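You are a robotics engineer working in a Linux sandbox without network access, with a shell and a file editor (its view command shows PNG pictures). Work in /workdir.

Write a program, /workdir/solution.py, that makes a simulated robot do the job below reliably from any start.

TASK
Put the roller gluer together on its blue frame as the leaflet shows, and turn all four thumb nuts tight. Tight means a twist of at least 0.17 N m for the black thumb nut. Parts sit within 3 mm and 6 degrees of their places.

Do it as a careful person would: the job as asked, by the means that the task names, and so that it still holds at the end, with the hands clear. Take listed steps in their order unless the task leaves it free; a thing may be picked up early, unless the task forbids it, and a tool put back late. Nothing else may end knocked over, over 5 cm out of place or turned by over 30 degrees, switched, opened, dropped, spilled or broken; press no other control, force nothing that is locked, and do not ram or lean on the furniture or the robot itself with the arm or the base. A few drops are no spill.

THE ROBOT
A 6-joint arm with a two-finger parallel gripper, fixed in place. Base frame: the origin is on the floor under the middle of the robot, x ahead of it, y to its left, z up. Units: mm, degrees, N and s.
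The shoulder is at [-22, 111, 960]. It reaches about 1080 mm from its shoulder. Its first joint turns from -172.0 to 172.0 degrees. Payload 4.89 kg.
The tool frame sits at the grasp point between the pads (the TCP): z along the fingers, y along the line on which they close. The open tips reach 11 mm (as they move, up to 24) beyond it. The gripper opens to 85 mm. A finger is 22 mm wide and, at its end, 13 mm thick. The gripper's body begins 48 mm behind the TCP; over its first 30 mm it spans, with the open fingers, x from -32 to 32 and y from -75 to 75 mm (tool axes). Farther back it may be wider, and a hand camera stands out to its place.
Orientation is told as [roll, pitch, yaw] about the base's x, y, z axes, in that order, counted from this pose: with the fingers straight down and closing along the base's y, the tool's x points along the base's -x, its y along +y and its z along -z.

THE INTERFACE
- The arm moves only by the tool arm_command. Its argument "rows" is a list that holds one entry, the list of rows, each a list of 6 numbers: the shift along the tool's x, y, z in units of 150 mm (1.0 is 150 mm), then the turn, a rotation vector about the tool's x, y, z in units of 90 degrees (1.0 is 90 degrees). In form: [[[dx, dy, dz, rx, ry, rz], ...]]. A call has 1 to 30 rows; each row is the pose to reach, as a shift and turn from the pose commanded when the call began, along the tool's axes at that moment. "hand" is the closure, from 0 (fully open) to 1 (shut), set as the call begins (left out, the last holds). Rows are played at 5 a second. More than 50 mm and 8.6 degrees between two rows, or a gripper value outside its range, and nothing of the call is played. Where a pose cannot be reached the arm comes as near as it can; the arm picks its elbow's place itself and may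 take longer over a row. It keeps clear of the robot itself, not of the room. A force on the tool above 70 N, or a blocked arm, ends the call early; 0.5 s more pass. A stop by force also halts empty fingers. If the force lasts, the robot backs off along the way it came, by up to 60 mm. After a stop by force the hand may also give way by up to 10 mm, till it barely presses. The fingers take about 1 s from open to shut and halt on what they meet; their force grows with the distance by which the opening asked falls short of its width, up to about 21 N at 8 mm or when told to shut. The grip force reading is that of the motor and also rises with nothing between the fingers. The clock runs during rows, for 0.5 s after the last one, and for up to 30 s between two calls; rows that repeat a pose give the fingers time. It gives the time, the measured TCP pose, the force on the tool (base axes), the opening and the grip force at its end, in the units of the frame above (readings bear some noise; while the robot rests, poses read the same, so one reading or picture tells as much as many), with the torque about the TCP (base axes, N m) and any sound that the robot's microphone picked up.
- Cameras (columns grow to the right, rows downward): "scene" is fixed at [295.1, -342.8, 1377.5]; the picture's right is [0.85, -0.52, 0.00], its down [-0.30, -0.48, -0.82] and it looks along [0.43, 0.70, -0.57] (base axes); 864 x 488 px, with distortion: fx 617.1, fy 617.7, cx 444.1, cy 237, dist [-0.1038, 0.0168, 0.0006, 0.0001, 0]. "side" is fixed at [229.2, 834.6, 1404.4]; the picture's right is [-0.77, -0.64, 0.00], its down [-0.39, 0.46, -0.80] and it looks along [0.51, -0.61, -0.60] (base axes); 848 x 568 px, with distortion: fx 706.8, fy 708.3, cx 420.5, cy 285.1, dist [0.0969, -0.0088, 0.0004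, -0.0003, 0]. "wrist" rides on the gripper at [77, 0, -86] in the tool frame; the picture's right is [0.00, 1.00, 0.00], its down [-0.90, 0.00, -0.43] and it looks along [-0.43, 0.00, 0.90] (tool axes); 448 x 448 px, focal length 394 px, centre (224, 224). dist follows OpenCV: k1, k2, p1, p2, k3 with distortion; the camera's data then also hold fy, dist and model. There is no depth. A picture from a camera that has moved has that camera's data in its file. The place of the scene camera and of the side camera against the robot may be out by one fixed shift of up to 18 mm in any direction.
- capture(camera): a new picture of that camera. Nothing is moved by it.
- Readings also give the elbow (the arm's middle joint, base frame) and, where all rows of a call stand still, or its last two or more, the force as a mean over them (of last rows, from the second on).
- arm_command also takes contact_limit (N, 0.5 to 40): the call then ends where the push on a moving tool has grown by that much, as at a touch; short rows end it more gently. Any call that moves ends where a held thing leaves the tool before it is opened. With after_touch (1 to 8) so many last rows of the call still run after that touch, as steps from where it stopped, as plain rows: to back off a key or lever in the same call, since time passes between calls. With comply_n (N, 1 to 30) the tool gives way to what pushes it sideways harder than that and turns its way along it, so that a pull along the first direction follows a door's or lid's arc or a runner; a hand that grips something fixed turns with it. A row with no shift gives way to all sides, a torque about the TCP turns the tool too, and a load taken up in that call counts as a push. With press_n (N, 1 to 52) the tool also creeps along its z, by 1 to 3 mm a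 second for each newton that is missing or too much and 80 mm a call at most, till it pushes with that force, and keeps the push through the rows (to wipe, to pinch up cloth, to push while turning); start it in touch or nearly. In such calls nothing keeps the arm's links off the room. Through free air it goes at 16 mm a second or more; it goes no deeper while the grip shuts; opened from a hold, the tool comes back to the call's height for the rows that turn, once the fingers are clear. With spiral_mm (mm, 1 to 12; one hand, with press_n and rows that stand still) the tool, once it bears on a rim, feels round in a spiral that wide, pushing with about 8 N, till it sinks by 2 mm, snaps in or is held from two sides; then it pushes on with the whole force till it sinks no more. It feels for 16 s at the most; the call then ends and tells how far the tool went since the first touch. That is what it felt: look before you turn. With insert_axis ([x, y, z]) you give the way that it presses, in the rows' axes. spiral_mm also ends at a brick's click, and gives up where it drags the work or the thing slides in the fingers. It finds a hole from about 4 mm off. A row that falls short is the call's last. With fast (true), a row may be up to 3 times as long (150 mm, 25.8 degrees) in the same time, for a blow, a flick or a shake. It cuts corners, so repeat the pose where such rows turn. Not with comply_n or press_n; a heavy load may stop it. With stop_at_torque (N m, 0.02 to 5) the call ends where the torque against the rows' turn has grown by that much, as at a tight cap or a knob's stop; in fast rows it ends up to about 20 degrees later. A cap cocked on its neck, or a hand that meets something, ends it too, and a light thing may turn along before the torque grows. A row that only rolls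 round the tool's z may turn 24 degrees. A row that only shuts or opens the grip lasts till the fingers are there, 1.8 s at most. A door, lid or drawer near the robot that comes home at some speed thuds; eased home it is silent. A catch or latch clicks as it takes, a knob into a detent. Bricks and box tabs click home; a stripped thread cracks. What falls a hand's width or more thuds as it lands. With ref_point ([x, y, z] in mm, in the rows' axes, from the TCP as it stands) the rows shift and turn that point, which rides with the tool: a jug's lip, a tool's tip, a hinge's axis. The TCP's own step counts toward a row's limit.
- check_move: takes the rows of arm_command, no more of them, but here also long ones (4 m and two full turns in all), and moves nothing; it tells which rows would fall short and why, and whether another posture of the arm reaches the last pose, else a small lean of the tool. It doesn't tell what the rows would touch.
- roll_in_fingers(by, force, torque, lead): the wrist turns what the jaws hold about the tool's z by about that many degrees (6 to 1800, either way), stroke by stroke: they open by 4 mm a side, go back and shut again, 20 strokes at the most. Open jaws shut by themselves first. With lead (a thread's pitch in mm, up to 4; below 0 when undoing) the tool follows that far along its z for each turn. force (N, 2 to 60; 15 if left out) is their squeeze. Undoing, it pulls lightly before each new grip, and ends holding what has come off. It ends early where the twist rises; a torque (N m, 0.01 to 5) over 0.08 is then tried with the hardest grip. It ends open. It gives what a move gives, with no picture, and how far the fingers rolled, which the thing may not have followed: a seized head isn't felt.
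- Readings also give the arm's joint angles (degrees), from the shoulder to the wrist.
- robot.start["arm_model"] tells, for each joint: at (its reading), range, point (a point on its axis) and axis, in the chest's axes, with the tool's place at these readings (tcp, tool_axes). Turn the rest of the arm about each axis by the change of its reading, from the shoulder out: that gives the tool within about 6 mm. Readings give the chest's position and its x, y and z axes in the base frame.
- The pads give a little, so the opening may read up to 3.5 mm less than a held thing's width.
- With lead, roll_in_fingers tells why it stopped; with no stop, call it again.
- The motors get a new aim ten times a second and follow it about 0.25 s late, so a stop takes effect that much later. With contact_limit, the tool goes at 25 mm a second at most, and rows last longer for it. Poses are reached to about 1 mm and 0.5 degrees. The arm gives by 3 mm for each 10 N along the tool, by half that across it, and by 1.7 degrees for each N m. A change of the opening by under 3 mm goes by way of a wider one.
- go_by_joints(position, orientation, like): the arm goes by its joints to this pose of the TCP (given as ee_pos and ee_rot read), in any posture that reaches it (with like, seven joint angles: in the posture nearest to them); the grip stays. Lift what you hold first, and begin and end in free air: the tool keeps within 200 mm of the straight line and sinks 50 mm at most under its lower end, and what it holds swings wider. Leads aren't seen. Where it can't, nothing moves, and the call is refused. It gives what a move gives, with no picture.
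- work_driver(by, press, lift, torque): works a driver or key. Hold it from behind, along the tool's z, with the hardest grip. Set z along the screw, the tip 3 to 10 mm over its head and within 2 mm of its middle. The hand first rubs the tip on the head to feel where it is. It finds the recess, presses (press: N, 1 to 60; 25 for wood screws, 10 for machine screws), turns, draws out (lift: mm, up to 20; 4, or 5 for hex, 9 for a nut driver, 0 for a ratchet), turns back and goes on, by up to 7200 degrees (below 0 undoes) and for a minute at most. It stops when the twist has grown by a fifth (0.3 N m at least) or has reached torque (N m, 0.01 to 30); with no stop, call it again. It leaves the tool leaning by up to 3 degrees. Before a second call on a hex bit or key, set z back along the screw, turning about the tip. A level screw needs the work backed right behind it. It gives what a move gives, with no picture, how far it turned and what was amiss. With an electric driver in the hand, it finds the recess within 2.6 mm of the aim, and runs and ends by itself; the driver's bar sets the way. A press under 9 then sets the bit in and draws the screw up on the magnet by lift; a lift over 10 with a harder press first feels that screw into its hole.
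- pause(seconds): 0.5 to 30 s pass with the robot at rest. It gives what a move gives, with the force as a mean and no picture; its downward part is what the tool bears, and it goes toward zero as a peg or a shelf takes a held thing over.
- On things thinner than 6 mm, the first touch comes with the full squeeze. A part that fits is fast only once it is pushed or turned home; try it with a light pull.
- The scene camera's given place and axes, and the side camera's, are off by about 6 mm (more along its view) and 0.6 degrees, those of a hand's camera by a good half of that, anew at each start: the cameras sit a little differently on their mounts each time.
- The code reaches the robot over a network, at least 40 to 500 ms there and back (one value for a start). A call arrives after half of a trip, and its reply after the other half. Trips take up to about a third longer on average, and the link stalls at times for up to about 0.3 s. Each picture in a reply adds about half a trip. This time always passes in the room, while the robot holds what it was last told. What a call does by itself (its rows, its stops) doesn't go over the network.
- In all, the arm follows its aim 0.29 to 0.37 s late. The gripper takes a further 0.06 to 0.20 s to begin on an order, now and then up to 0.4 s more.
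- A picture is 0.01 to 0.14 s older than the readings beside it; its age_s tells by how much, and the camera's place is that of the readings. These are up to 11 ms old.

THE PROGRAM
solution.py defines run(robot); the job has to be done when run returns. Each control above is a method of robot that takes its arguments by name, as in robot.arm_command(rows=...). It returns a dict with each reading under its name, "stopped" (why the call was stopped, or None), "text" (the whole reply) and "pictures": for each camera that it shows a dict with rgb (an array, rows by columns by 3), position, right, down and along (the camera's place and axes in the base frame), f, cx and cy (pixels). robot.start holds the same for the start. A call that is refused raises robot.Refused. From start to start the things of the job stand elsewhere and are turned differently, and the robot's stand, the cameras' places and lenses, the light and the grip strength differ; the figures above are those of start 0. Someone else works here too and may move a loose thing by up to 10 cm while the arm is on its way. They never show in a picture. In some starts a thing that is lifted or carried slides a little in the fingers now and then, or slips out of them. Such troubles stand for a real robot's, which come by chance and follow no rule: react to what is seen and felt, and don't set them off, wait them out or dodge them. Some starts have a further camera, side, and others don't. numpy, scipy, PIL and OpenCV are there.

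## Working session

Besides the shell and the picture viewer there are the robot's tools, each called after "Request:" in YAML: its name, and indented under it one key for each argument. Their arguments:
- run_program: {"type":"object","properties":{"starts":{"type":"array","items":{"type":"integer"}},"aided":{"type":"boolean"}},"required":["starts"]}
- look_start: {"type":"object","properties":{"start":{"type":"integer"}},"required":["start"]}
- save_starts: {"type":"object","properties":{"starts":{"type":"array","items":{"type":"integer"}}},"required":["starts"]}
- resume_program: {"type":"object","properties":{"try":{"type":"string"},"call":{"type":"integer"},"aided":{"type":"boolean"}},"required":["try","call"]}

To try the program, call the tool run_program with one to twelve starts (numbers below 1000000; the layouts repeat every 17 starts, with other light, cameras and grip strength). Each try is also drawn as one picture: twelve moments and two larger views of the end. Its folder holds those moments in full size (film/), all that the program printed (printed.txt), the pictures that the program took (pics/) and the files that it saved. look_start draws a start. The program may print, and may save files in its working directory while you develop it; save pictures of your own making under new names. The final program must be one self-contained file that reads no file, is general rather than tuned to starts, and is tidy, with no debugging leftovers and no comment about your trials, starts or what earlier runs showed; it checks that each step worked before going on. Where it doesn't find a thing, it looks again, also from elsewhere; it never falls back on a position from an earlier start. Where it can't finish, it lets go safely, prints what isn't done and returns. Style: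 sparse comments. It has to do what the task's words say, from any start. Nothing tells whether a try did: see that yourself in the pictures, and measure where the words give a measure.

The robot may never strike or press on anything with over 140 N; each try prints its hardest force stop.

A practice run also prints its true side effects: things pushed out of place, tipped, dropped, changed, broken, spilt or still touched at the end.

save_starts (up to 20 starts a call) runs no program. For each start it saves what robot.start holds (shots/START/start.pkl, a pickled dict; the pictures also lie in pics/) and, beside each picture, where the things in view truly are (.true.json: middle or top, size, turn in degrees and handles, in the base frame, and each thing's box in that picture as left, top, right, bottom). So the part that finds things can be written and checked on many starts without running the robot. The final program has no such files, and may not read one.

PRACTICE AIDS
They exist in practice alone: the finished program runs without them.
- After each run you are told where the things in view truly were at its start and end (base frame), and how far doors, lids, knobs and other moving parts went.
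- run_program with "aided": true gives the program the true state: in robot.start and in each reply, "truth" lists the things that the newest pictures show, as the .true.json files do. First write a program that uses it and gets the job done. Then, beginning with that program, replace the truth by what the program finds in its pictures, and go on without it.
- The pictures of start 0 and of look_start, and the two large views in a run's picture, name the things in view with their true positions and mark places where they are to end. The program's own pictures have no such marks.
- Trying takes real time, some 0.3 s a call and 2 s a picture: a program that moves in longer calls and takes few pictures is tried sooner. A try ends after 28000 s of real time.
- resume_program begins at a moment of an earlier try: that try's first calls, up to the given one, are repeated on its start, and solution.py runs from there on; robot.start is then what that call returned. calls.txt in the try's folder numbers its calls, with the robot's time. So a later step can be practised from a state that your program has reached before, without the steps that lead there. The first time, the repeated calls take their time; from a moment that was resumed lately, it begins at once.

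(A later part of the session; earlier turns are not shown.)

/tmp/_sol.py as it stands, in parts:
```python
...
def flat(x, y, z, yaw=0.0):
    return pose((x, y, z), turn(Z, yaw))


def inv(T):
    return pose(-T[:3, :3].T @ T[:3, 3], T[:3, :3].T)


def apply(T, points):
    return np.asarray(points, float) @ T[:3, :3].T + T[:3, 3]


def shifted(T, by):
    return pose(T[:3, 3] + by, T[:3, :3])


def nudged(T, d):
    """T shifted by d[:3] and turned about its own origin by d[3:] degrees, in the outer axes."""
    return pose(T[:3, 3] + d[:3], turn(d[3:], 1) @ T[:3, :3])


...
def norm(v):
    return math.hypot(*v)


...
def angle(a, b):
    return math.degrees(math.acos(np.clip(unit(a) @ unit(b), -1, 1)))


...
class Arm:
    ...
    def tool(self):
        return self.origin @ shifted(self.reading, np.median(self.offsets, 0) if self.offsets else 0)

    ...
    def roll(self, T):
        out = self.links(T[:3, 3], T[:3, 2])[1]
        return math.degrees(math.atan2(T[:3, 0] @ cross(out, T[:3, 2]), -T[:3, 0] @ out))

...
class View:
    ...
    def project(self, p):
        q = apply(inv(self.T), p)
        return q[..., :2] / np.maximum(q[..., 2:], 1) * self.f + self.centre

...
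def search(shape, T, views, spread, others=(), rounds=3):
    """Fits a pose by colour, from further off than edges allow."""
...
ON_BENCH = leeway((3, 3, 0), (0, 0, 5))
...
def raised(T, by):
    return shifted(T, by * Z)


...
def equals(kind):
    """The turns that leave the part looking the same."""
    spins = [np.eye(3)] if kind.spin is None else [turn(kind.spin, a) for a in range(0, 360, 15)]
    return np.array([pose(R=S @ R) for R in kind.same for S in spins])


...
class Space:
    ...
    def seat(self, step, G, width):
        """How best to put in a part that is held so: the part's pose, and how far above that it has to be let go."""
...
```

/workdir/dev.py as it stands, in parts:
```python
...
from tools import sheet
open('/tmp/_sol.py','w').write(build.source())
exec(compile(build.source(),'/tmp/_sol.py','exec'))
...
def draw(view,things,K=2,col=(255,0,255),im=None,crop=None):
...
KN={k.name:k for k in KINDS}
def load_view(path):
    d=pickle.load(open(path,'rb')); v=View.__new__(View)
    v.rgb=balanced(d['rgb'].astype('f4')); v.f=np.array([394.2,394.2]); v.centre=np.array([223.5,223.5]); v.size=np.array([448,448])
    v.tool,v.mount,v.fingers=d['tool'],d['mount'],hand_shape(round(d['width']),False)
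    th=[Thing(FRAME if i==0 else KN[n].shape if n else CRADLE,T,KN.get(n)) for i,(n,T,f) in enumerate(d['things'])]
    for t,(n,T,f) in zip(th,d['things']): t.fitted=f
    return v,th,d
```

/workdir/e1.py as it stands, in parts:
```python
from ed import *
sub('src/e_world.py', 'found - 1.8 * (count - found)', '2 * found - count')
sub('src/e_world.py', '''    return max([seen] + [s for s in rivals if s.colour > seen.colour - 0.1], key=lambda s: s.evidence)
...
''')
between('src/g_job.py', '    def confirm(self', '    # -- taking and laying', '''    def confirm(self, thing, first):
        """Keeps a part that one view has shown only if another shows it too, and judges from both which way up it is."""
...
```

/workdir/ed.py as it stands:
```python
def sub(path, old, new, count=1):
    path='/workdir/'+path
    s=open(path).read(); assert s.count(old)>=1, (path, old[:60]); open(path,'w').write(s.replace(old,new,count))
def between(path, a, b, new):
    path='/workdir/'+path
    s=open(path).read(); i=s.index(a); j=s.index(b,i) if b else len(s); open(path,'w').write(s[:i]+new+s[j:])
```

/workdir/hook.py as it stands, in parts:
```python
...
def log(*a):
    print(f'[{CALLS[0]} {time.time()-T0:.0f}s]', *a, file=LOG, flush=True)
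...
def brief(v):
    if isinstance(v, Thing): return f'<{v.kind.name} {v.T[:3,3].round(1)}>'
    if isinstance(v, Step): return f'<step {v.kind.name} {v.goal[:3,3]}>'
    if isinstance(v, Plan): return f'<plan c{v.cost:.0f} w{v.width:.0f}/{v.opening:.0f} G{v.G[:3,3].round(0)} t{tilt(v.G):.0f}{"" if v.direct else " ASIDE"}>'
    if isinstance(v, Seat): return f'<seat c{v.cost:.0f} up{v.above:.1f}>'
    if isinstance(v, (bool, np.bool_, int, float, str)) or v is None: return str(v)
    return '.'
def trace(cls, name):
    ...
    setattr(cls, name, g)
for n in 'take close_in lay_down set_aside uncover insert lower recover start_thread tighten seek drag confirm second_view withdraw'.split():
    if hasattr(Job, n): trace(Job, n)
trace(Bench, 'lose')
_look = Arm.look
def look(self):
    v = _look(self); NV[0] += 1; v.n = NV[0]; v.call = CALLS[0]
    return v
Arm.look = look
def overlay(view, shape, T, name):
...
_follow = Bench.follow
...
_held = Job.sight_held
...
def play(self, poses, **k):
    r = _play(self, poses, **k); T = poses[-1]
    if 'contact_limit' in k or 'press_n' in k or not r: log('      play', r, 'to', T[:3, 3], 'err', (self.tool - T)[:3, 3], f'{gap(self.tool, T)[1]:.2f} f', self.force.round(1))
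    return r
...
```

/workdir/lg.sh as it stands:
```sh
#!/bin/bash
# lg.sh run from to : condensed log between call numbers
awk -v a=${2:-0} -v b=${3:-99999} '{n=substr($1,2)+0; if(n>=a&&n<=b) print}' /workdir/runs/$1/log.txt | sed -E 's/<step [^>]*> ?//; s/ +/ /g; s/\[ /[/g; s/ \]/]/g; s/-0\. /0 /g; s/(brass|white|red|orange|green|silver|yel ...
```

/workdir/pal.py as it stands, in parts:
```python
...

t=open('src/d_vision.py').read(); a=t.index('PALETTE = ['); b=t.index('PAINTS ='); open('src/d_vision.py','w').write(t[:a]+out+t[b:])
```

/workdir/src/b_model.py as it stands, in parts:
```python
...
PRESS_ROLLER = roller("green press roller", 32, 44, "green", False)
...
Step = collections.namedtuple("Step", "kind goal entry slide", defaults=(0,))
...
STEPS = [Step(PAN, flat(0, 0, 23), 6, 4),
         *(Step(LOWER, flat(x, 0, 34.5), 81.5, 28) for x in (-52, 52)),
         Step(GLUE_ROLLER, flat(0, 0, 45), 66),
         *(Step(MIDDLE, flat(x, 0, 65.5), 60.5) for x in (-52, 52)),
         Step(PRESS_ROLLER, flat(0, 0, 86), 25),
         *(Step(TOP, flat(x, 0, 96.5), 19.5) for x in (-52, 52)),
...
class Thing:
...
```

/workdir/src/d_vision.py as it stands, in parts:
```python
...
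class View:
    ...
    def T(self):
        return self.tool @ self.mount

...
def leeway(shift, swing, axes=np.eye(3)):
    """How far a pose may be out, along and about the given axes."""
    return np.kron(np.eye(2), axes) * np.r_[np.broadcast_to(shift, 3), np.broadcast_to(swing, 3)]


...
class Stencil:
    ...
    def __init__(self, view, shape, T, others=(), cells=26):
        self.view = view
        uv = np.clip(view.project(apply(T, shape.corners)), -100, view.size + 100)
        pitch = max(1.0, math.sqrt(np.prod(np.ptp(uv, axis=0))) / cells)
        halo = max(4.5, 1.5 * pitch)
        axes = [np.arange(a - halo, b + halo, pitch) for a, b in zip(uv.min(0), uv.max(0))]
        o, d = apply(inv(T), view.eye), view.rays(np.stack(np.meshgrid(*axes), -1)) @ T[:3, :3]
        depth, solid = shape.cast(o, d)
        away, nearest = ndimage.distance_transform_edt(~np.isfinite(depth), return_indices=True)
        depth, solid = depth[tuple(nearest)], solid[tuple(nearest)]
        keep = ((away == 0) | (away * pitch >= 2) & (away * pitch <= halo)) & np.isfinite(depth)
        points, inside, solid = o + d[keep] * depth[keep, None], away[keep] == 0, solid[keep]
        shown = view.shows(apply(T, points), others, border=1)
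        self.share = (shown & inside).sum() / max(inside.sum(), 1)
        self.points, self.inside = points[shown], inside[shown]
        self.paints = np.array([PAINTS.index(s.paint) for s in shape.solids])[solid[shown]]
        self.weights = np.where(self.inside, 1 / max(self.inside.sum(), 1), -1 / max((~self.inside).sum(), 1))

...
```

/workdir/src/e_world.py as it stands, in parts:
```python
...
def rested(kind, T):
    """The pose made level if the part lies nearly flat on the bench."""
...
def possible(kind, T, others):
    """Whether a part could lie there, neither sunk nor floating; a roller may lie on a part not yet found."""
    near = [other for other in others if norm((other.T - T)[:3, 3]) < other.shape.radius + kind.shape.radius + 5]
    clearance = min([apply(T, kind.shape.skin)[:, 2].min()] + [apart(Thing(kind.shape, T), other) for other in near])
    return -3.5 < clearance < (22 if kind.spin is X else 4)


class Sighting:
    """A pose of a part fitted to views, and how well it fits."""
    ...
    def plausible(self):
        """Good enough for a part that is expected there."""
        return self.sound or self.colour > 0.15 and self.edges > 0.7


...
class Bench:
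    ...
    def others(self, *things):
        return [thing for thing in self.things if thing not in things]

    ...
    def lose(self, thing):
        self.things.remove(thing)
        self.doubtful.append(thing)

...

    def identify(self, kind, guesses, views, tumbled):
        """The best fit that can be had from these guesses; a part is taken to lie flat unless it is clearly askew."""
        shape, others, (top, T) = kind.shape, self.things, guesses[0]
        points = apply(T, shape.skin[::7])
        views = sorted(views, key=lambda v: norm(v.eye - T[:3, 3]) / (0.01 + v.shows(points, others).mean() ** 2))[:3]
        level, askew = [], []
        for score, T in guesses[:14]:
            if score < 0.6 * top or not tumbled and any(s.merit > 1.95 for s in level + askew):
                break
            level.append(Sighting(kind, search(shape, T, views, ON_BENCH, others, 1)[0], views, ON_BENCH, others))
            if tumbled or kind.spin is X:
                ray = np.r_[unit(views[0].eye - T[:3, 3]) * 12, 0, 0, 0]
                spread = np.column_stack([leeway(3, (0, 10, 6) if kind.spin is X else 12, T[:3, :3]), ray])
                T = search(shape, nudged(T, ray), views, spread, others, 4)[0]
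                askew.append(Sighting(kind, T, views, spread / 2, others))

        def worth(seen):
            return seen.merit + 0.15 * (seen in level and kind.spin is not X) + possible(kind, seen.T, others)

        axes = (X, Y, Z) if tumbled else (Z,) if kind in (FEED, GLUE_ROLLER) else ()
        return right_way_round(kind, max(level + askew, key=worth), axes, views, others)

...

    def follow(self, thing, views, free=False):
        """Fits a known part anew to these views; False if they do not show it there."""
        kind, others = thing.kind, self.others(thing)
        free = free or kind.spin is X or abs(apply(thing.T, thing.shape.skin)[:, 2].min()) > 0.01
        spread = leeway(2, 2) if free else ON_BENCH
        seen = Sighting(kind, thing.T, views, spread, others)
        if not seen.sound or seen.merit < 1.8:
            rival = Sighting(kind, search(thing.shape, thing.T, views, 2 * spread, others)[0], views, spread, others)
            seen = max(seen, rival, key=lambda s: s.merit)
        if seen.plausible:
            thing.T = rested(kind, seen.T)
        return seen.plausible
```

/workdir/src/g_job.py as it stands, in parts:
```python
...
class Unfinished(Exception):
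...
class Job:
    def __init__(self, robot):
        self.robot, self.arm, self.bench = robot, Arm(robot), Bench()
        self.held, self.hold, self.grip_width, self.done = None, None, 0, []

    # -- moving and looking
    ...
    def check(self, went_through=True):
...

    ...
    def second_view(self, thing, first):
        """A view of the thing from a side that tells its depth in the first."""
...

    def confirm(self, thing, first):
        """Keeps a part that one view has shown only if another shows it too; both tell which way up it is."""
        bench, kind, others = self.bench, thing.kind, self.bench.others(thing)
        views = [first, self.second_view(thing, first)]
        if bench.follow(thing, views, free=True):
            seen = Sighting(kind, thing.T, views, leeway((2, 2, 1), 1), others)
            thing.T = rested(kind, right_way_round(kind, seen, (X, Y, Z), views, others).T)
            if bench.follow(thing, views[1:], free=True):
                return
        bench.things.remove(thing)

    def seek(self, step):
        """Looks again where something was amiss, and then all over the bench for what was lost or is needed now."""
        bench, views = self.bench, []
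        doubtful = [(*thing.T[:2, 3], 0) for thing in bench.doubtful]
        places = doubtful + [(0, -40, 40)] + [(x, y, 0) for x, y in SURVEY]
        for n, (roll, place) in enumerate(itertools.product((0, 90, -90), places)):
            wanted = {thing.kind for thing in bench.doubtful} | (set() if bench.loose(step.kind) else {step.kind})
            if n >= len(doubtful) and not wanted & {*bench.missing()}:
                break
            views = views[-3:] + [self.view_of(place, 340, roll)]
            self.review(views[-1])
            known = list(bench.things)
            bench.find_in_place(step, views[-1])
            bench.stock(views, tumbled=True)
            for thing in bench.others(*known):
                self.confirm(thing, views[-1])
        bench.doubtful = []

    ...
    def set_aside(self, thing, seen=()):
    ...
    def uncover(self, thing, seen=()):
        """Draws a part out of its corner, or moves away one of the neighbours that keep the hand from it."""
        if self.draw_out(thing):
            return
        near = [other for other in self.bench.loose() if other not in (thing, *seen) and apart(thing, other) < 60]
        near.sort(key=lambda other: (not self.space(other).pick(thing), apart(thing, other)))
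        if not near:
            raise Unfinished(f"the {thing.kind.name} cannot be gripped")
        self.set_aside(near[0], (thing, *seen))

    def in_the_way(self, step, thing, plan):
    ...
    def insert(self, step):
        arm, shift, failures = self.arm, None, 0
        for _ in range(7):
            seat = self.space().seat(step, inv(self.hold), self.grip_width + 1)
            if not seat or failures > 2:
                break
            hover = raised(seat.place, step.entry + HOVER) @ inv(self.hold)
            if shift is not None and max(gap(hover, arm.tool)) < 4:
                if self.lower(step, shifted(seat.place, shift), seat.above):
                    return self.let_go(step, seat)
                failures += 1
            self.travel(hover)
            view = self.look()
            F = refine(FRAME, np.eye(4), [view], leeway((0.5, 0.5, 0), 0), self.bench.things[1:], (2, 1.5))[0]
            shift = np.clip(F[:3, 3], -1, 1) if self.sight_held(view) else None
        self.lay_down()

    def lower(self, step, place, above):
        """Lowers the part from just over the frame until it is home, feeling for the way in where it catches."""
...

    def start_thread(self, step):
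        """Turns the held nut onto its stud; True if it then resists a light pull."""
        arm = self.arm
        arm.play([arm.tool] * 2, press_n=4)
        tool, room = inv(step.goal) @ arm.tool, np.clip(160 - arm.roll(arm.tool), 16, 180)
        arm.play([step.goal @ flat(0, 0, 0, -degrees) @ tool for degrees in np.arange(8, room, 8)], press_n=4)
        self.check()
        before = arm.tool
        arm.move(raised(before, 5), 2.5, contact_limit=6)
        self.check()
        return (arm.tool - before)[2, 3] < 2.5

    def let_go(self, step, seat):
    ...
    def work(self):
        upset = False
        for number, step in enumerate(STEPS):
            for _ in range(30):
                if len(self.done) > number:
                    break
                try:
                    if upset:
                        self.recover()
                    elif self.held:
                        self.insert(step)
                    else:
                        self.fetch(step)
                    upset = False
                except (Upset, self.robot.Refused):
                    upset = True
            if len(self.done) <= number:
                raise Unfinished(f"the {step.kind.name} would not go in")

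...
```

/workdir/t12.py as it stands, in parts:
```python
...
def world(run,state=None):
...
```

View /workdir/m_a.png

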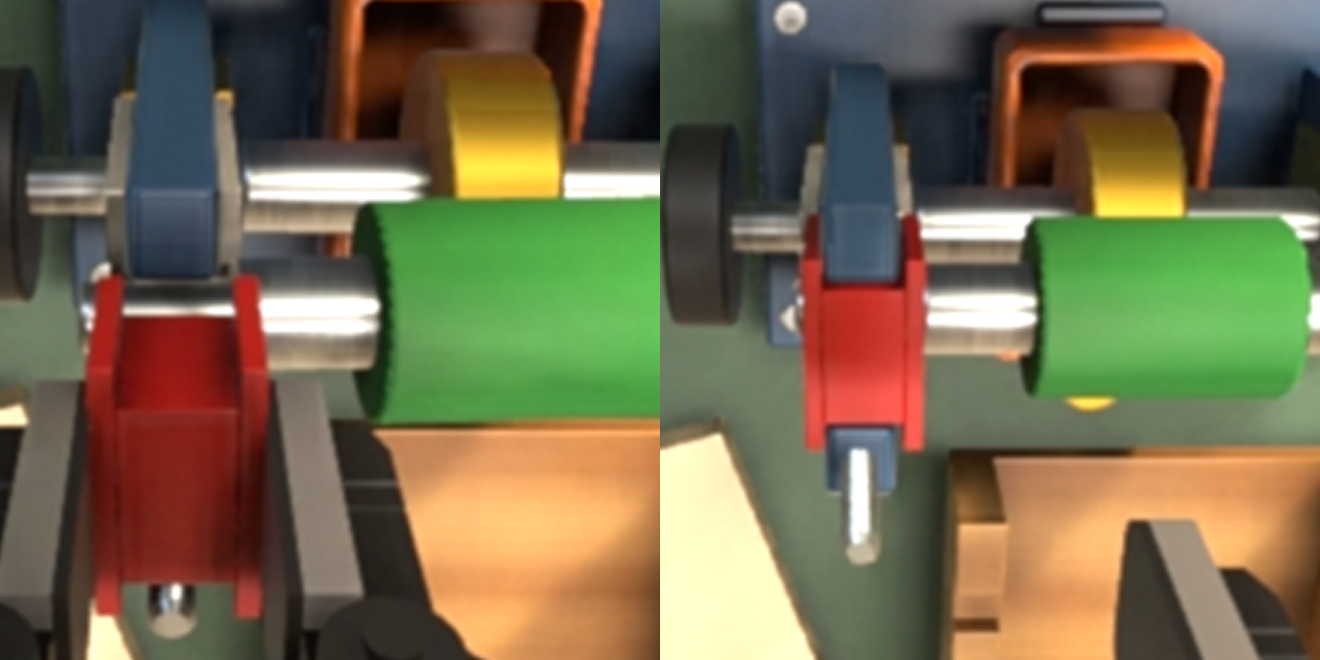

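```bash
cd /workdir && cat > t45.py <<'EOF'
import glob,re,sys,collections
import numpy as np
np.set_printoptions(suppress=True,precision=2,linewidth=200)
R=collections.defaultdict(list)
for d in sorted(sum((glob.glob('runs/'+a) for a in sys.argv[1:]),[])):
    at=None; n=0; plays=0; rec={}
    for l in open(d+'/log.txt'):
        if re.search(r'\] lower <',l): n+=1; inl=True
        elif n and 'play' in l: plays+=1
        m=re.search(r'at \[(.*?)\] shift \[(.*?)\]',l)
        if m: at=np.array(m[1].split(),float); p=plays
        if 'take <' in l and '= take' not in l: pass
        m=re.search(r'ACCEPT (\d+) .*\[(.*?)\]',l)
        if m and at is not None:
            rec[int(m[1])]=(at,np.array(m[2].split(),float),n,p); at=None; n=0; plays=0
    for k,v in rec.items(): R[k].append(v)
    if 9 in rec and 7 in rec and 8 in rec and 4 in rec and 5 in rec and 6 in rec:
        print(d[5:],'glue',rec[4][0][[0,2]],rec[4][1][0],'mid',rec[5][3],rec[6][3],'| press',rec[7][0][[0,2]],rec[7][1][0],'top',rec[8][3],rec[9][3])
for k in sorted(R):
    a=np.array([v[0] for v in R[k]]); print(k,len(a),'mean',a.mean(0),'sd',a.std(0),'plays',np.mean([v[3] for v in R[k]]).round(1),max(v[3] for v in R[k]))
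EOF
python t45.py '028*' '031*'
```

```text
028_start102 glue [ 1.08 -1.36] 0.1 mid 1 1 | press [ 0.49 -2.05] 0.6 top 1 1
028_start103 glue [-0.98 -0.76] -1.44 mid 2 1 | press [-0.02 -0.25] -0.4 top 1 1
028_start104 glue [-0.01 -0.59] 0.6 mid 2 1 | press [-0.96 -1.16] 0.3 top 1 2
028_start105 glue [ 1.2 -0.8] 0.57 mid 1 1 | press [-0.41 -1.73] 0.5 top 1 1
028_start106 glue [-0.02 -0.46] -0.19 mid 1 1 | press [ 0.94 -0.87] 1.05 top 2 2
028_start107 glue [-0.09 -0.25] -0.23 mid 1 1 | press [ 0.27 -0.91] 0.71 top 1 1
028_start108 glue [ 0.87 -1.12] 0.32 mid 1 2 | press [-0.15  1.65] 0.14 top 1 3
028_start109 glue [-0.23 -0.79] -0.38 mid 1 2 | press [ 0.85 -1.53] 0.79 top 1 1
028_start110 glue [0.96 1.9 ] 0.97 mid 1 1 | press [ 0.49 -1.37] 1.11 top 1 2
028_start111 glue [ 0.63 -0.36] 0.72 mid 1 1 | press [-0.54 -1.78] 0.93 top 1 1
028_start112 glue [-0.32  0.67] -0.36 mid 1 1 | press [ 0.92 -0.81] 0.7 top 1 1
028_start113 glue [ 0.14 -0.6 ] 0.53 mid 1 1 | press [ 0.11 -1.56] 1.15 top 1 1
031_start300 glue [-0.83 -0.78] -0.46 mid 1 1 | press [-1.45 -1.4 ] -0.2 top 1 1
031_start301 glue [-0.46 -0.96] 0.19 mid 1 1 | press [-0.25 -1.41] -0.32 top 2 1
031_start302 glue [ 0.1  -0.32] 0.1 mid 1 1 | press [ 0.07 -1.17] 0.97 top 1 2
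031_start303 glue [-0.32 -0.23] -0.41 mid 1 2 | press [-1.2  -1.94] 0.71 top 2 1
031_start304 glue [-0.42 -0.33] -0.92 mid 2 1 | press [-0.15 -2.25] 1.47 top 2 1
031_start305 glue [-0.24 -0.54] -0.51 mid 1 2 | press [2.04 0.61] 1.73 top 1 82
031_start306 glue [ 0.13 -0.6 ] -0.59 mid 1 1 | press [ 0.62 -1.68] 0.65 top 1 1
031_start307 glue [-0.23 -0.44] -1.06 mid 2 1 | press [0.48 2.17] 0.34 top 1 1
031_start308 glue [1.12 0.72] 1.17 mid 2 2 | press [1.11 1.97] 0.99 top 1 20
031_start309 glue [ 1.29 -0.31] 0.42 mid 2 1 | press [ 0.55 -1.53] 1.06 top 2 1
031_start310 glue [ 0.15 -0.43] 0.04 mid 2 2 | press [-0.19 -1.39] 0.31 top 2 1
031_start311 glue [ 0.24 -0.81] -0.49 mid 1 1 | press [ 0.35 -1.79] 1.32 top 1 1
1 23 mean [0.05 0.24 0.88] sd [0.74 0.59 0.7 ] plays 1.2 2
2 24 mean [-0.54  0.06 24.78] sd [0.45 0.39 1.27] plays 1.4 3
3 24 mean [ 0.1   0.06 20.77] sd [0.42 0.47 8.88] plays 1.1 2
4 24 mean [ 0.16  0.01 -0.4 ] sd [0.63 0.53 0.66] plays 1.9 12
5 24 mean [-0.39 -0.22  0.02] sd [0.43 0.41 0.23] plays 1.3 2
6 24 mean [ 0.15 -0.03 -0.07] sd [0.41 0.33 0.25] plays 1.2 2
7 24 mean [ 0.17 -0.   -0.92] sd [0.76 0.47 1.23] plays 1.2 3
8 24 mean [-0.41  0.09 -0.16] sd [0.39 0.37 0.53] plays 1.2 2
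9 24 mean [ 0.07  0.24 -0.39] sd [0.42 0.47 0.25] plays 5.4 82
10 23 mean [-0.02  0.22 -0.33] sd [0.44 0.44 0.24] plays 1.0 2
11 23 mean [ 0.26  0.3  -0.89] sd [0.48 0.48 0.34] plays 1.3 3
12 22 mean [-0.18  0.13 -0.93] sd [0.54 0.52 0.41] plays 1.2 2
13 22 mean [0.1  0.34 4.07] sd [0.5  0.32 0.19] plays 5.3 32
14 21 mean [0.05 0.49 4.21] sd [0.35 0.46 0.27] plays 4.0 4
15 21 mean [ 0.21  0.14 -0.14] sd [0.53 0.52 0.29] plays 1.0 1
16 21 mean [-0.13  0.06 -0.16] sd [0.54 0.6  0.24] plays 1.0 2
17 21 mean [0.15 0.25 4.68] sd [0.39 0.49 0.19] plays 4.0 4
18 21 mean [-0.    0.35  4.48] sd [0.46 0.49 0.33] plays 4.0 4
```

```bash
cd /workdir && ./lg.sh 031_start300 292 362 200 | grep -v "second_view\|view [0-9]\|\] close_in\|seek\|confirm\|= take" | head -60
```

```text
[294 1929s] follow [64] thumb nut True (0.69 0.97 0.99 sh1.0) d [0.7 0.69 -0.96] [-0.3 -1. -0.]
[294 1929s] ACCEPT 17 thumb nut [0.45 0.28 0.2]
[294 1930s] take <thumb nut [91.1 -18.1 8.]> <plan c33 w24/36 G[9. -5. 23.] t5> .
[296 1936s] follow [65] thumb nut True (0.74 0.86 0.95 sh1.0) d [-0.52 0.25 0.] [0 0 -0.]
[297 1940s] play True to [99.36 -22.43 31.43] err [-0.38 -0.68 2.53] 0.27 f [0.1 0.2 2.7]
[298 1941s] play False to [99.36 -22.43 31.43] err [0.12 -0.18 2.13] 0.42 f [1.1 0.4 0.9]
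[298 1941s] = close_in False
[301 1947s] take <thumb nut [90.6 -17.8 8.]> <plan c53 w24/36 G[9. -5. 23.] t5> .
[303 1953s] follow [67] thumb nut True (0.74 0.88 0.97 sh1.0) d [-0.06 -0.01 -0.] [0. 0. -0.]
[304 1957s] play False to [99.29 -22.44 31.43] err [-0.52 -0.26 2.43] 0.42 f [1. -1.1 0.8]
[304 1957s] = close_in False
[307 1963s] take <thumb nut [90.5 -17.8 8.]> <plan c70 w24/36 G[13. -7. 20.] t20 ASIDE> .
[309 1969s] follow [69] thumb nut True (0.69 0.88 0.86 sh1.0) d [-0.18 -0.23 0.] [0. 0 -0.]
[310 1973s] play False to [103.59 -25.04 27.83] err [-0.21 -0.47 2.13] 0.17 f [0.5 0.4 0.]
[310 1973s] = close_in False
[313 1979s] take <thumb nut [90.4 -18.1 8.]> <plan c73 w24/36 G[9. -5. 23.] t5> .
[315 1985s] follow [71] thumb nut True (0.78 0.93 0.96 sh1.0) d [0.19 0.28 -0.] [0 0. -0.]
[316 1988s] play True to [99.3 -22.39 31.43] err [-0.13 -0.42 2.23] 0.50 f [-1. -1.3 4.6]
[317 1989s] play True to [99.3 -22.39 31.43] err [-0.03 -0.42 2.33] 0.10 f [-0.8 -2.1 10.7]
[318 1990s] play False to [99.3 -22.39 31.43] err [0.27 0.08 2.33] 0.32 f [-0.1 -0.5 1.]
[318 1990s] = close_in False
[321 1995s] take <thumb nut [90.6 -17.8 8.]> <plan c85 w24/36 G[15. -9. 20.] t35 ASIDE> .
[323 2002s] follow [73] thumb nut True (0.64 0.79 0.84 sh1.0) (0.64 0.78 0.84 sh1.0) d [-0.05 -0.28 0.] [0 0 0.]
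[324 2005s] play True to [105.6 -26.03 27.52] err [0.68 -1.67 0.64] 0.10 f [-0.1 -0.2 0.1]
[325 2006s] play True to [105.6 -26.03 27.52] err [0.18 0.33 -0.26] 0.10 f [-0.1 -0.1 -0.6]
[325 2006s] = close_in True
[326 2008s] lay_down
[329 2045s] play False to [145.85 -56.11 19.47] err [-0.16 0.23 18.72] 0.28 f [0.6 -0.2 0.9]
[330 2047s] take <thumb nut [139.7 -39.8 8.]> <plan c0 w24/36 G[0. 0. 21.] t0> .
[333 2052s] follow [74] thumb nut False (0.38 0.27 0.68 sh1.0) (0.53 0.49 0.95 sh1.0) d [0. 0. 0.] [0. 0. 0.]
[333 2052s] lose <thumb nut [139.7 -39.8 8.]>
[336 2057s] found True <thumb nut [139.6 -45.9 11.4]> up[-1. 0. -0.]
[338 2062s] follow [75, 76] thumb nut True (0.87 0.95 0.99 sh1.0) d [-0.04 0.03 -0.03] [0. 0. 0.7]
[338 2062s] follow [76] thumb nut True (0.89 0.93 0.99 sh1.0) d [-0.04 0.02 0.] [0. 0. 0.3]
[338 2062s] take <thumb nut [139.5 -45.9 11.3]> <plan c131 w24/36 G[-15. 0. 2.] t90 ASIDE> .
[338 2072s] drag <thumb nut [139.5 -45.9 11.3]> . .
[339 2085s] lose <thumb nut [139.5 -45.9 11.3]>
[340 2088s] play False to [131.52 -38.8 45.23] err [-0.35 0.71 0.85] 0.38 f [-0.4 0.2 0.4]
[341 2093s] play True to [169.81 -48.44 46.08] err [-0.03 0.08 4.33] 0.15 f [0.6 -0.1 -0.1]
[345 2103s] found True <thumb nut [163. -44.6 11.4]> up[-1. 0. 0.]
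[347 2107s] follow [77, 78] thumb nut True (0.88 0.89 1.00 sh1.0) d [-0.12 0.02 -0.03] [0 0 0.6]
[347 2107s] follow [78] thumb nut True (0.88 0.91 0.99 sh1.0) d [-0.03 0.04 -0.] [0. 0. 0.1]
[347 2107s] take <thumb nut [162.8 -44.5 11.3]> <plan c73 w24/36 G[-16. 0. 16.] t50 ASIDE> .
[349 2112s] follow [79] thumb nut True (0.86 0.92 0.99 sh1.0) d [0.51 -0.06 0.] [0 0 -1.1]
[350 2115s] play True to [162.55 -28.67 27.84] err [-0.16 -0.7 -0.03] 0.25 f [0.4 0.4 -0.7]
[350 2115s] = close_in True
[351 2117s] lay_down
[353 2174s] arm_command {} -> out of reach, approached as far as the arm can: row 20 (row 20: the arm would meet the robot's body; short by 3.0 mm and 0.0 degrees)
[353 2174s] play False to [152.67 -46.51 39.04] err [-0.28 0.83 4.25] 0.35 f [-1. 0.7 0.4]
[353 2174s] !! lay_down Upset 
[353 2174s] recover
[355 2179s] lay_down
[357 2209s] arm_command {} -> out of reach, approached as far as the arm can: row 6 (row 6: the arm would meet the robot's body; short by 6.0 mm and 0.0 degrees)
[357 2209s] play False to [156.67 -30.51 39.04] err [-0.19 -0.27 5.46] 0.27 f [-1. 0.4 0.8]
[357 2209s] !! lay_down Upset 
[357 2209s] !! insert Upset 
[357 2209s] recover
[359 2213s] lay_down
[362 2282s] play False to [166.95 -24.19 16.04] err [-0.06 0.63 8.07] 0.16 f [-0.4 -0.4 1.]
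```

```bash
cd /workdir && rm -rf src_031 && cp -r src src_031 && cat > e2.py <<'EOF'
from ed import *
sub('src/d_vision.py','''        halo = max(4.5, 1.5 * pitch)
''','''        halo = pitch + max(3.5, 1.3 * pitch)
''')
sub('src/d_vision.py','''(away * pitch >= 2) & (away * pitch <= halo))''','''(away * pitch >= pitch + 1) & (away * pitch <= halo))''')
sub('src/e_world.py','''        """Good enough for a part that is expected there."""
        return self.sound or self.colour > 0.15 and self.edges > 0.7
''','''        """Good enough for a part that is expected there; glare may have washed out its colour."""
        return self.sound or self.colour > 0.15 and self.edges > 0.7 or self.edges > 0.85
''')
sub('src/e_world.py','''            rival = Sighting(kind, search(thing.shape, thing.T, views, 2 * spread, others)[0], views, spread, others)
            seen = max(seen, rival, key=lambda s: s.merit)
''','''            rival = Sighting(kind, search(thing.shape, thing.T, views, 2 * spread, others)[0], views, spread, others)
            seen = max(seen, rival, key=lambda s: (s.plausible, possible(kind, s.T, []), s.merit))
''') if 0 else None
sub('src/e_world.py','''            rival = Sighting(kind, search(thing.shape, thing.T, views, 2 * spread, others)[0], views, spread, others)
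            seen = max(seen, rival, key=lambda s: s.merit)
''','''            rival = Sighting(kind, search(thing.shape, thing.T, views, 2 * spread, others)[0], views, spread, others)
            if apply(rival.T, thing.shape.skin)[:, 2].min() > -5:
                seen = max(seen, rival, key=lambda s: (s.plausible, s.merit))
''')
sub('src/e_world.py','''    def identify(self, kind, guesses, views, tumbled):''','''    def identify(self, kind, guesses, views, tumbled, rivals=()):''')
sub('src/e_world.py','''        level, askew = [], []
''','''        level, askew = [], list(rivals)
''')
sub('src/e_world.py','''    def follow(self, thing, views, free=False):''','''    def confirm(self, thing, first, second):
        """Keeps a part that one view has shown only if another shows it too; the two together tell how it lies."""
        kind, views = thing.kind, [first, second]
        self.things.remove(thing)
        guesses = self.guesses(kind, thing.T[:3, 3], second, self.things, True)
        seen = self.identify(kind, guesses, views, True, [Sighting(kind, thing.T, views, leeway(2, 2), self.things)])
        if seen.plausible and Sighting(kind, seen.T, [second], leeway(1, 1), self.things).plausible:
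            self.things.append(Thing(kind.shape, rested(kind, seen.T), kind))

    def follow(self, thing, views, free=False):''')
between('src/g_job.py','    def confirm(self, thing, first):','    def seek(self','')
sub('src/g_job.py','''                self.confirm(thing, views[-1])
''','''                bench.confirm(thing, views[-1], self.second_view(thing, views[-1]))
''')
sub('src/g_job.py','''        for n, (roll, place) in enumerate(itertools.product((0, 90, -90), places)):''','''        for n, (roll, place) in enumerate(itertools.product(np.roll((0, 90, -90), self.puzzles), places)):''')
sub('src/g_job.py','''        if not near:
            raise Unfinished(f"the {thing.kind.name} cannot be gripped")
        self.set_aside(near[0], (thing, *seen))
''','''        if near:
            return self.set_aside(near[0], (thing, *seen))
        if self.puzzles == 2:
            raise Unfinished(f"the {thing.kind.name} cannot be gripped")
        self.puzzles += 1
        self.bench.lose(thing)
''')
sub('src/g_job.py','''        """Draws a part out of its corner, or moves away one of the neighbours that keep the hand from it."""''',
'''        """Draws a part out of its corner, moves away a neighbour that keeps the hand from it, or looks at it anew."""''')
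sub('src/g_job.py','''        self.held, self.hold, self.grip_width, self.done = None, None, 0, []
''','''        self.held, self.hold, self.grip_width, self.done, self.puzzles = None, None, 0, [], 0
''')
sub('src/g_job.py','''        for number, step in enumerate(STEPS):
            for _ in range(30):''','''        for number, step in enumerate(STEPS):
            self.puzzles = 0
            for _ in range(30):''')
sub('src/g_job.py','''                if self.lower(step, shifted(seat.place, shift), seat.above):
                    return self.let_go(step, seat)
''','''                place = shifted(seat.place, shift)
                if self.lower(step, place, seat.above):
                    if step.kind.spin is X:
                        self.centre_roller(place @ inv(self.hold))
                    return self.let_go(step, seat)
''')
sub('src/g_job.py','''    def start_thread(self, step):''','''    def centre_roller(self, T):
        """Sets a roller down anew until it lies midway, where neither of its shoulders is in the bearings' way."""
        arm = self.arm
        for _ in range(4):
            x, _, z = (arm.tool - T)[:3, 3]
            if abs(x) < 0.7 and z < 0.6:
                break
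            arm.play([raised(arm.tool, 4), *[raised(T, 4)] * 3, raised(T, 1), raised(T, -2)], contact_limit=5)
            self.check()

    def start_thread(self, step):''')
sub('src/b_model.py','Step(PRESS_ROLLER, flat(0, 0, 86), 25)','Step(PRESS_ROLLER, flat(0, 0, 85.2), 25.8)')
sub('hook.py',"drag confirm second_view","drag centre_roller second_view")
sub('hook.py',"trace(Bench, 'lose')","""trace(Bench, 'lose')
_confirm = Bench.confirm
def confirm(self, thing, a, b):
    n = len(self.things); log('confirm', brief(thing), a.n, b.n); _confirm(self, thing, a, b)
    log('   kept' if len(self.things) == n else '   dropped', brief(self.things[-1]) + f' up{self.things[-1].T[2,:3].round(2)}' if len(self.things) == n else '')
Bench.confirm = confirm""")
EOF
python e2.py; export OMP_NUM_THREADS=1; python t42.py 031_start301 'silver bridge plate' '(213,205,13)' v046_seek 1 | awk 'NR<5 || (NR>15 && NR<24) || /->/'
cat > t46.py <<'EOF'
# replays every confirm of these runs with the present code
from t12 import *
import re
for d in sorted(sum((glob.glob('runs/'+a) for a in sys.argv[1:]),[])):
    L=open(d+'/log.txt').read().split('\n'); last=None; job=None
    for i,l in enumerate(L):
        m=re.search(r' view (\d+) ',l)
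        if m and 'second_view' not in L[i-1]: last=int(m[1])
        m=re.search(r'\] confirm <(.*?) \[(.*?)\]',l)
        if not m: continue
        nxt=[x for x in L[i+1:i+6] if re.search(r' view (\d+) ',x)]
        if not nxt: continue
        n=int(re.search(r' view (\d+) ',nxt[0])[1]); k=KN[m[1]]; P=np.array(m[2].split(),float)
        job=job or world(d[5:],9999); B=job.bench
        a=load_view(f'{d}/v{last:03d}_seek.pkl')[0]; b,th,dd=load_view(f'{d}/v{n:03d}_seek.pkl'); B.things=th
        t=min((t for t in th if t.kind is k),key=lambda t:norm(t.T[:3,3]-P)); t0=time.time(); c=len(th); B.confirm(t,a,b); t0=time.time()-t0
        new=B.things[-1] if len(B.things)==c else None
        # what the run believed afterwards
        fs=[f for f in sorted(glob.glob(d+'/v*.pkl')) if int(os.path.basename(f)[1:4])>n]
        old=None
        if fs:
            D=pickle.load(open(fs[0],'rb')); c=[T for nm,T,f in D['things'] if nm==k.name and norm(T[:3,3]-P)<30]; old=min(c,key=lambda T:norm(T[:3,3]-P)) if c else None
        up=lambda T:T[2,:3].round(1)
        same=(old is None)==(new is None) and (old is None or norm(old[:3,3]-new.T[:3,3])<2 and min(angle(old[2,:3],(new.T@S)[2,:3]) for S in equals(k))<12)
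        if not same: print(d[5:],last,n,k.name,'old',None if old is None else (old[:3,3].round(1),up(old)),'new',new and (new.T[:3,3].round(1),up(new.T),possible(k,new.T,B.others(new))),f'{t0:.0f}s',flush=True)
        else: print('.',end='',flush=True)
EOF
timeout 500 python t46.py '031*'
```

```text
blob 0.1607547 [213.78 189.59  13.  ]
   0.98 [214. 211.  13.] [0. 0. 1.] 90
   0.89 [214. 204.  13.] [ 0.  0. -1.] 90
   0.86 [221. 204.  14.] [ 0.    0.62 -0.79] 90
      0.99 0.92 0.99 m2.21 ev281 [214.2 209.4  13. ] [ 0. -0.  1.] yaw 92 True
      0.99 0.92 0.99 m2.20 ev279 [213.9 208.5  15. ] [-0.01 -0.03  1.  ] yaw 92 True
      0.92 0.68 0.99 m1.90 ev93 [214.6 202.9  13. ] [-0. -0. -1.] yaw 92 True
      0.98 0.86 0.99 m2.14 ev184 [214.2 210.2  -3.4] [-0.04  0.01 -1.  ] yaw 92 False
      0.88 0.41 0.97 m1.59 ev-58 [219.4 203.6  13.9] [-0.    0.62 -0.79] yaw 92 True
      0.98 0.81 0.99 m2.09 ev201 [215.6 209.3  -1.6] [ 0.    0.16 -0.99] yaw 92 False
      0.99 0.92 0.99 m2.21 ev281 [214.2 209.4  13. ] [ 0. -0.  1.] yaw 92 True
      0.99 0.89 0.99 m2.17 ev257 [214.  208.5  15. ] [-0.   -0.01  1.  ] yaw 92 True
  -> [214.17 209.39  13.  ] [ 0. -0.  1.]
031_start300 75 76 black thumb nut old None new (array([139.6, -45.9,  11.4]), array([-1.,  0.,  0.]), np.True_) 1s
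.031_start301 46 47 silver bridge plate old None new (array([214.2, 209.3,  13. ]), array([0., 0., 1.]), np.True_) 2s
.....031_start304 38 39 brass lower bearing old None new (array([ 76.8, -72.2,   9.6]), array([-1., -0.,  0.]), np.True_) 3s
.....031_start307 58 59 cream feed plate old None new (array([104.3, 178.8,   5. ]), array([ 0., -0.,  1.]), np.True_) 2s
031_start308 31 32 green press roller old None new (array([ 83.4, 107.9,  16. ]), array([0., 0., 1.]), np.True_) 1s
.....
```

```bash
cd /workdir && export OMP_NUM_THREADS=1; cat > t47.py <<'EOF'
# merits of the right fits in saved follow / held views, and of fits started a few mm off
from t12 import *
import collections
rng=np.random.default_rng(1); R=collections.defaultdict(list)
fs=sorted(sum((glob.glob(f'runs/{a}/v*_follow.pkl')+glob.glob(f'runs/{a}/v*_held.pkl') for a in sys.argv[2:]),[]))[::int(sys.argv[1])]
for f in fs:
    v,th,d=load_view(f); held='held' in f
    t=th[d['held'] if held else d['index']]; T=v.tool@d['hold'] if held else t.T; o=[x for x in th if x is not t]; k=t.kind
    sp=leeway((2,.3,2),(.3,2,.3),v.tool[:3,:3]) if held else leeway(2,2) if T[2,3]>22 else ON_BENCH
    s=Sighting(k,T,[v],sp,o)
    if not s.plausible: continue
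    w=[]
    for _ in range(3):
        e=Sighting(k,nudged(s.T,sp@rng.normal(size=6)*1.6),[v],sp,o)
        p=apply(s.T,k.shape.corners); err=np.abs(v.project(apply(e.T,k.shape.corners))-v.project(p)).max() if k.spin is None else norm(v.project(e.T[:3,3])-v.project(s.T[:3,3]))
        if err>4: w.append(e.merit)
    R['held' if held else 'placed' if T[2,3]>22 else 'bench'].append((s.merit,s.colour,w,k.name))
for key,r in R.items():
    m=np.array([x[0] for x in r]); w=np.array(sum((x[2] for x in r),[]))
    print(key,len(m),'right merit pct',np.percentile(m,[1,5,10,25,50,90]).round(2),'colour',np.percentile([x[1] for x in r],[1,5,25,50]).round(2),'| wrong',len(w),np.percentile(w,[25,50,75,90,97]).round(2))
EOF
(timeout 550 python t47.py 2 '031*' > a.log &); rm -rf /tmp/old; mkdir -p /tmp/old; cp -r src_031 /tmp/old/src; cat build.py; timeout 540 python t46.py '028*' '030*'; cat a.log
```

```text
import glob,sys
def source(skip=()):
    return ''.join(open(f).read() for f in sorted(glob.glob('/workdir/src/*.py')) if not any(k in f for k in skip))
if __name__=='__main__':
    s=source()
    for f in sys.argv[1:]: s+='\n\n'+open(f).read()
    open('/workdir/solution.py','w').write(s); print(s.count('\n'),'lines')
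.028_start110 52 53 yellow rubber buffer old None new (array([ 118. , -159.6,    8.9]), array([-1., -0.,  0.]), np.True_) 1s
......030_start201 65 66 black thumb nut old None new (array([ -2.6, -41.1,  46. ]), array([-1. , -0. , -0.3]), np.True_) 2s
030_start201 67 68 black thumb nut old None new (array([ -2.7, -40.7,  45. ]), array([-1. ,  0. , -0.3]), np.True_) 3s
........030_start203 51 52 yellow rubber buffer old None new (array([-16.7,  68.8,   8.9]), array([-1.,  0.,  0.]), np.True_) 1s
030_start203 53 54 yellow rubber buffer old None new (array([-32.2,  64.6,   5. ]), array([0., 0., 1.]), np.True_) 1s
030_start203 55 56 yellow rubber buffer old None new (array([ 1.8, 53.6,  5. ]), array([-0., -0.,  1.]), np.True_) 2s
030_start204 12 13 orange glue pan old None new (array([10.6, -6.4, 28.8]), array([ 0.1, -0.2,  1. ]), np.True_) 5s
030_start204 14 15 orange glue pan old (array([ 8.7, -5.6, 30.4]), array([ 0. , -0.1,  1. ])) new (array([ 9.5, -5.2, 27.3]), array([ 0.1, -0.2,  1. ]), np.True_) 5s
..030_start204 48 49 red top bearing old (array([-53.1,  -1.9, 113.9]), array([0.1, 0. , 1. ])) new (array([-52.8,   3.3, 101.5]), array([-0., -0.,  1.]), np.True_) 6s
...030_start204 72 73 black thumb nut old (array([ 52. ,  19.5, 133. ]), array([0., 0., 1.])) new (array([ 51.9,  19.6, 137.6]), array([0., 0., 1.]), np.True_) 6s
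....030_start204 108 109 black thumb nut old None new (array([ 78.4, -55. ,  11.4]), array([-1.,  0., -0.]), np.True_) 2s
030_start204 110 111 black thumb nut old None new (array([101.3, -49.5,  11.4]), array([-1.,  0.,  0.]), np.True_) 1s
030_start204 112 113 black thumb nut old None new (array([119.8, -49.5,  11.4]), array([-1.,  0., -0.]), np.True_) 1s
030_start204 114 115 black thumb nut old None new (array([130.8, -49.5,  11.4]), array([-1.,  0., -0.]), np.True_) 1s
030_start204 116 117 black thumb nut old None new (array([145.6, -49.7,  11.4]), array([-1.,  0.,  0.]), np.True_) 1s
.......030_start205 37 38 brass lower bearing old (array([35.3, -8.4, 22.5]), array([-1. ,  0. , -0.1])) new (array([34.3, -9.5, 25. ]), array([-1. ,  0. , -0.2]), np.True_) 4s
..030_start206 55 56 red top bearing old None new (array([-45.7, -64.2,  17. ]), array([-0.,  1.,  0.]), np.True_) 4s
..030_start206 93 94 black thumb nut old (array([  26., -123.,   91.]), array([0., 0., 1.])) new (array([  25.9, -122.5,   95.4]), array([-0.,  0.,  1.]), np.True_) 2s
030_start207 13 14 orange glue pan old (array([-147. ,    2.5,   28. ]), array([-0.1,  0.1,  1. ])) new (array([-146.4,    2.4,   24.6]), array([0. , 0.2, 1. ]), np.True_) 3s
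..030_start207 47 49 black thumb nut old None new (array([-133.3,  -11.1,    8. ]), array([-0.,  0.,  1.]), np.True_) 1s
bench 81 right merit pct [1.87 1.89 1.92 2.08 2.17 2.26] colour [0.7  0.74 0.88 0.93] | wrong 213 [0.83 1.07 1.31 1.59 1.73]
placed 65 right merit pct [1.76 1.81 1.85 1.98 2.06 2.24] colour [0.55 0.6  0.73 0.79] | wrong 151 [0.97 1.22 1.43 1.57 1.87]
held 114 right merit pct [1.69 1.8  1.86 1.92 2.04 2.19] colour [0.55 0.64 0.73 0.82] | wrong 225 [1.17 1.45 1.67 1.85 2.  ]
```

```bash
cd /workdir && export OMP_NUM_THREADS=1; cat > t48.py <<'EOF'
from t12 import *
for run,n,name in (('030_start204',49,'red top bearing'),('030_start204',15,'orange glue pan'),('030_start204',13,'orange glue pan'),('030_start207',14,'orange glue pan'),('030_start205',38,'brass lower bearing'),('030_start206',56,'red top bearing')):
    job=world(run,9999); d=pickle.load(open(f'runs/{run}/v{n:03d}_seek.pkl','rb'))
    print(run,n,[apply(job.arm.origin,t['centre']).round(1) for t in d['truth'] if t['name']==name])
EOF
python t48.py; sed 's#/workdir/src/#/workdir/src_031/#' build.py > /tmp/old/build.py; cp dev.py t12.py t47.py /tmp/old/; sed -i 's#/tmp/_sol.py#/tmp/_sol_old.py#g' /tmp/old/dev.py; PYTHONPATH=/workdir timeout 500 python /tmp/old/t47.py 2 '031*'
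```

```text
030_start204 49 [array([-123. ,  -64.6,    9.8]), array([-51.9,   0.3, 107.8])]
030_start204 15 [array([11.1, -6.7, 29.8])]
030_start204 13 [array([12.1, -7.7, 29.8])]
030_start207 14 [array([-146.8,   -0.3,   31.2])]
030_start205 38 [array([ 35.1, -10.4,  25.5]), array([-50.9,   0.6,  33.6])]
030_start206 56 [array([-45.6, -65.2,  17.6]), array([-51.7,  -0.3,  96.7])]Traceback (most recent call last):
  File "/tmp/old/t47.py", line 2, in <module>
    from t12 import *
  File "/tmp/old/t12.py", line 1, in <module>
    from dev import *
  File "/tmp/old/dev.py", line 3, in <module>
    from tools import sheet
  File "/workdir/tools.py", line 1, in <module>
    import pickle, numpy as np, cv2
ModuleNotFoundError: No module named 'cv2'
```

```bash
cd /workdir && export OMP_NUM_THREADS=1; (PYTHONPATH=$PYTHONPATH:/workdir timeout 500 python /tmp/old/t47.py 2 '031*' > a.log &) ; cat > t49.py <<'EOF'
from t12 import *
from PIL import Image
ims=[]
for run,m,n,name,P in (('030_start204',48,49,'red top bearing',(-52,0,107)),('030_start204',14,15,'orange glue pan',(11,-7,30)),('030_start207',13,14,'orange glue pan',(-147,0,31))):
    job=world(run,9999); B=job.bench; k=KN[name]; P=np.array(P,float); d='runs/'+run
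    a=load_view(f'{d}/v{m:03d}_seek.pkl')[0]; b,th,dd=load_view(f'{d}/v{n:03d}_seek.pkl'); B.things=th
    da=pickle.load(open(f'{d}/v{m:03d}_seek.pkl','rb')); print([apply(job.arm.origin,t['centre']).round(1) for t in da['truth'] if t['name']==name])
    t=min((t for t in th if t.kind is k),key=lambda t:norm(t.T[:3,3]-P)); B.confirm(t,a,b); t=B.things[-1]
    s=Sighting(k,t.T,[a,b],leeway(1,1),B.others(t)); print(name,t.T[:3,3],s.colour,s.edges)
    ims.append(np.vstack([draw(v,[t],K=3,crop=(P,70)) for v in (a,b)]))
Image.fromarray(np.hstack(ims)).save('m_a.png')
EOF
python t49.py; sleep 100; cat a.log
```

```text
[array([-123. ,  -64.6,    9.8]), array([-51.9,   0.3, 107.8])]
red top bearing [-52.81   3.3  101.5 ] 0.7832274005175496 0.6405693950177936
[array([11.1, -6.7, 29.8])]
orange glue pan [ 9.5  -5.15 27.3 ] 0.9376150390220007 0.8602941176470589
[array([-146.8,   -0.3,   31.2])]
orange glue pan [-146.38    2.36   24.58] 0.9016153293654703 0.6284779050736498
bench 81 right merit pct [1.69 1.73 1.8  1.9  2.04 2.17] colour [0.5  0.56 0.74 0.82] | wrong 213 [0.78 0.97 1.16 1.4  1.54]
placed 65 right merit pct [1.63 1.71 1.77 1.87 1.99 2.11] colour [0.36 0.47 0.61 0.73] | wrong 151 [0.92 1.11 1.31 1.47 1.67]
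held 114 right merit pct [1.63 1.67 1.72 1.81 1.97 2.12] colour [0.45 0.51 0.62 0.77] | wrong 225 [1.05 1.33 1.55 1.7  1.89]
```

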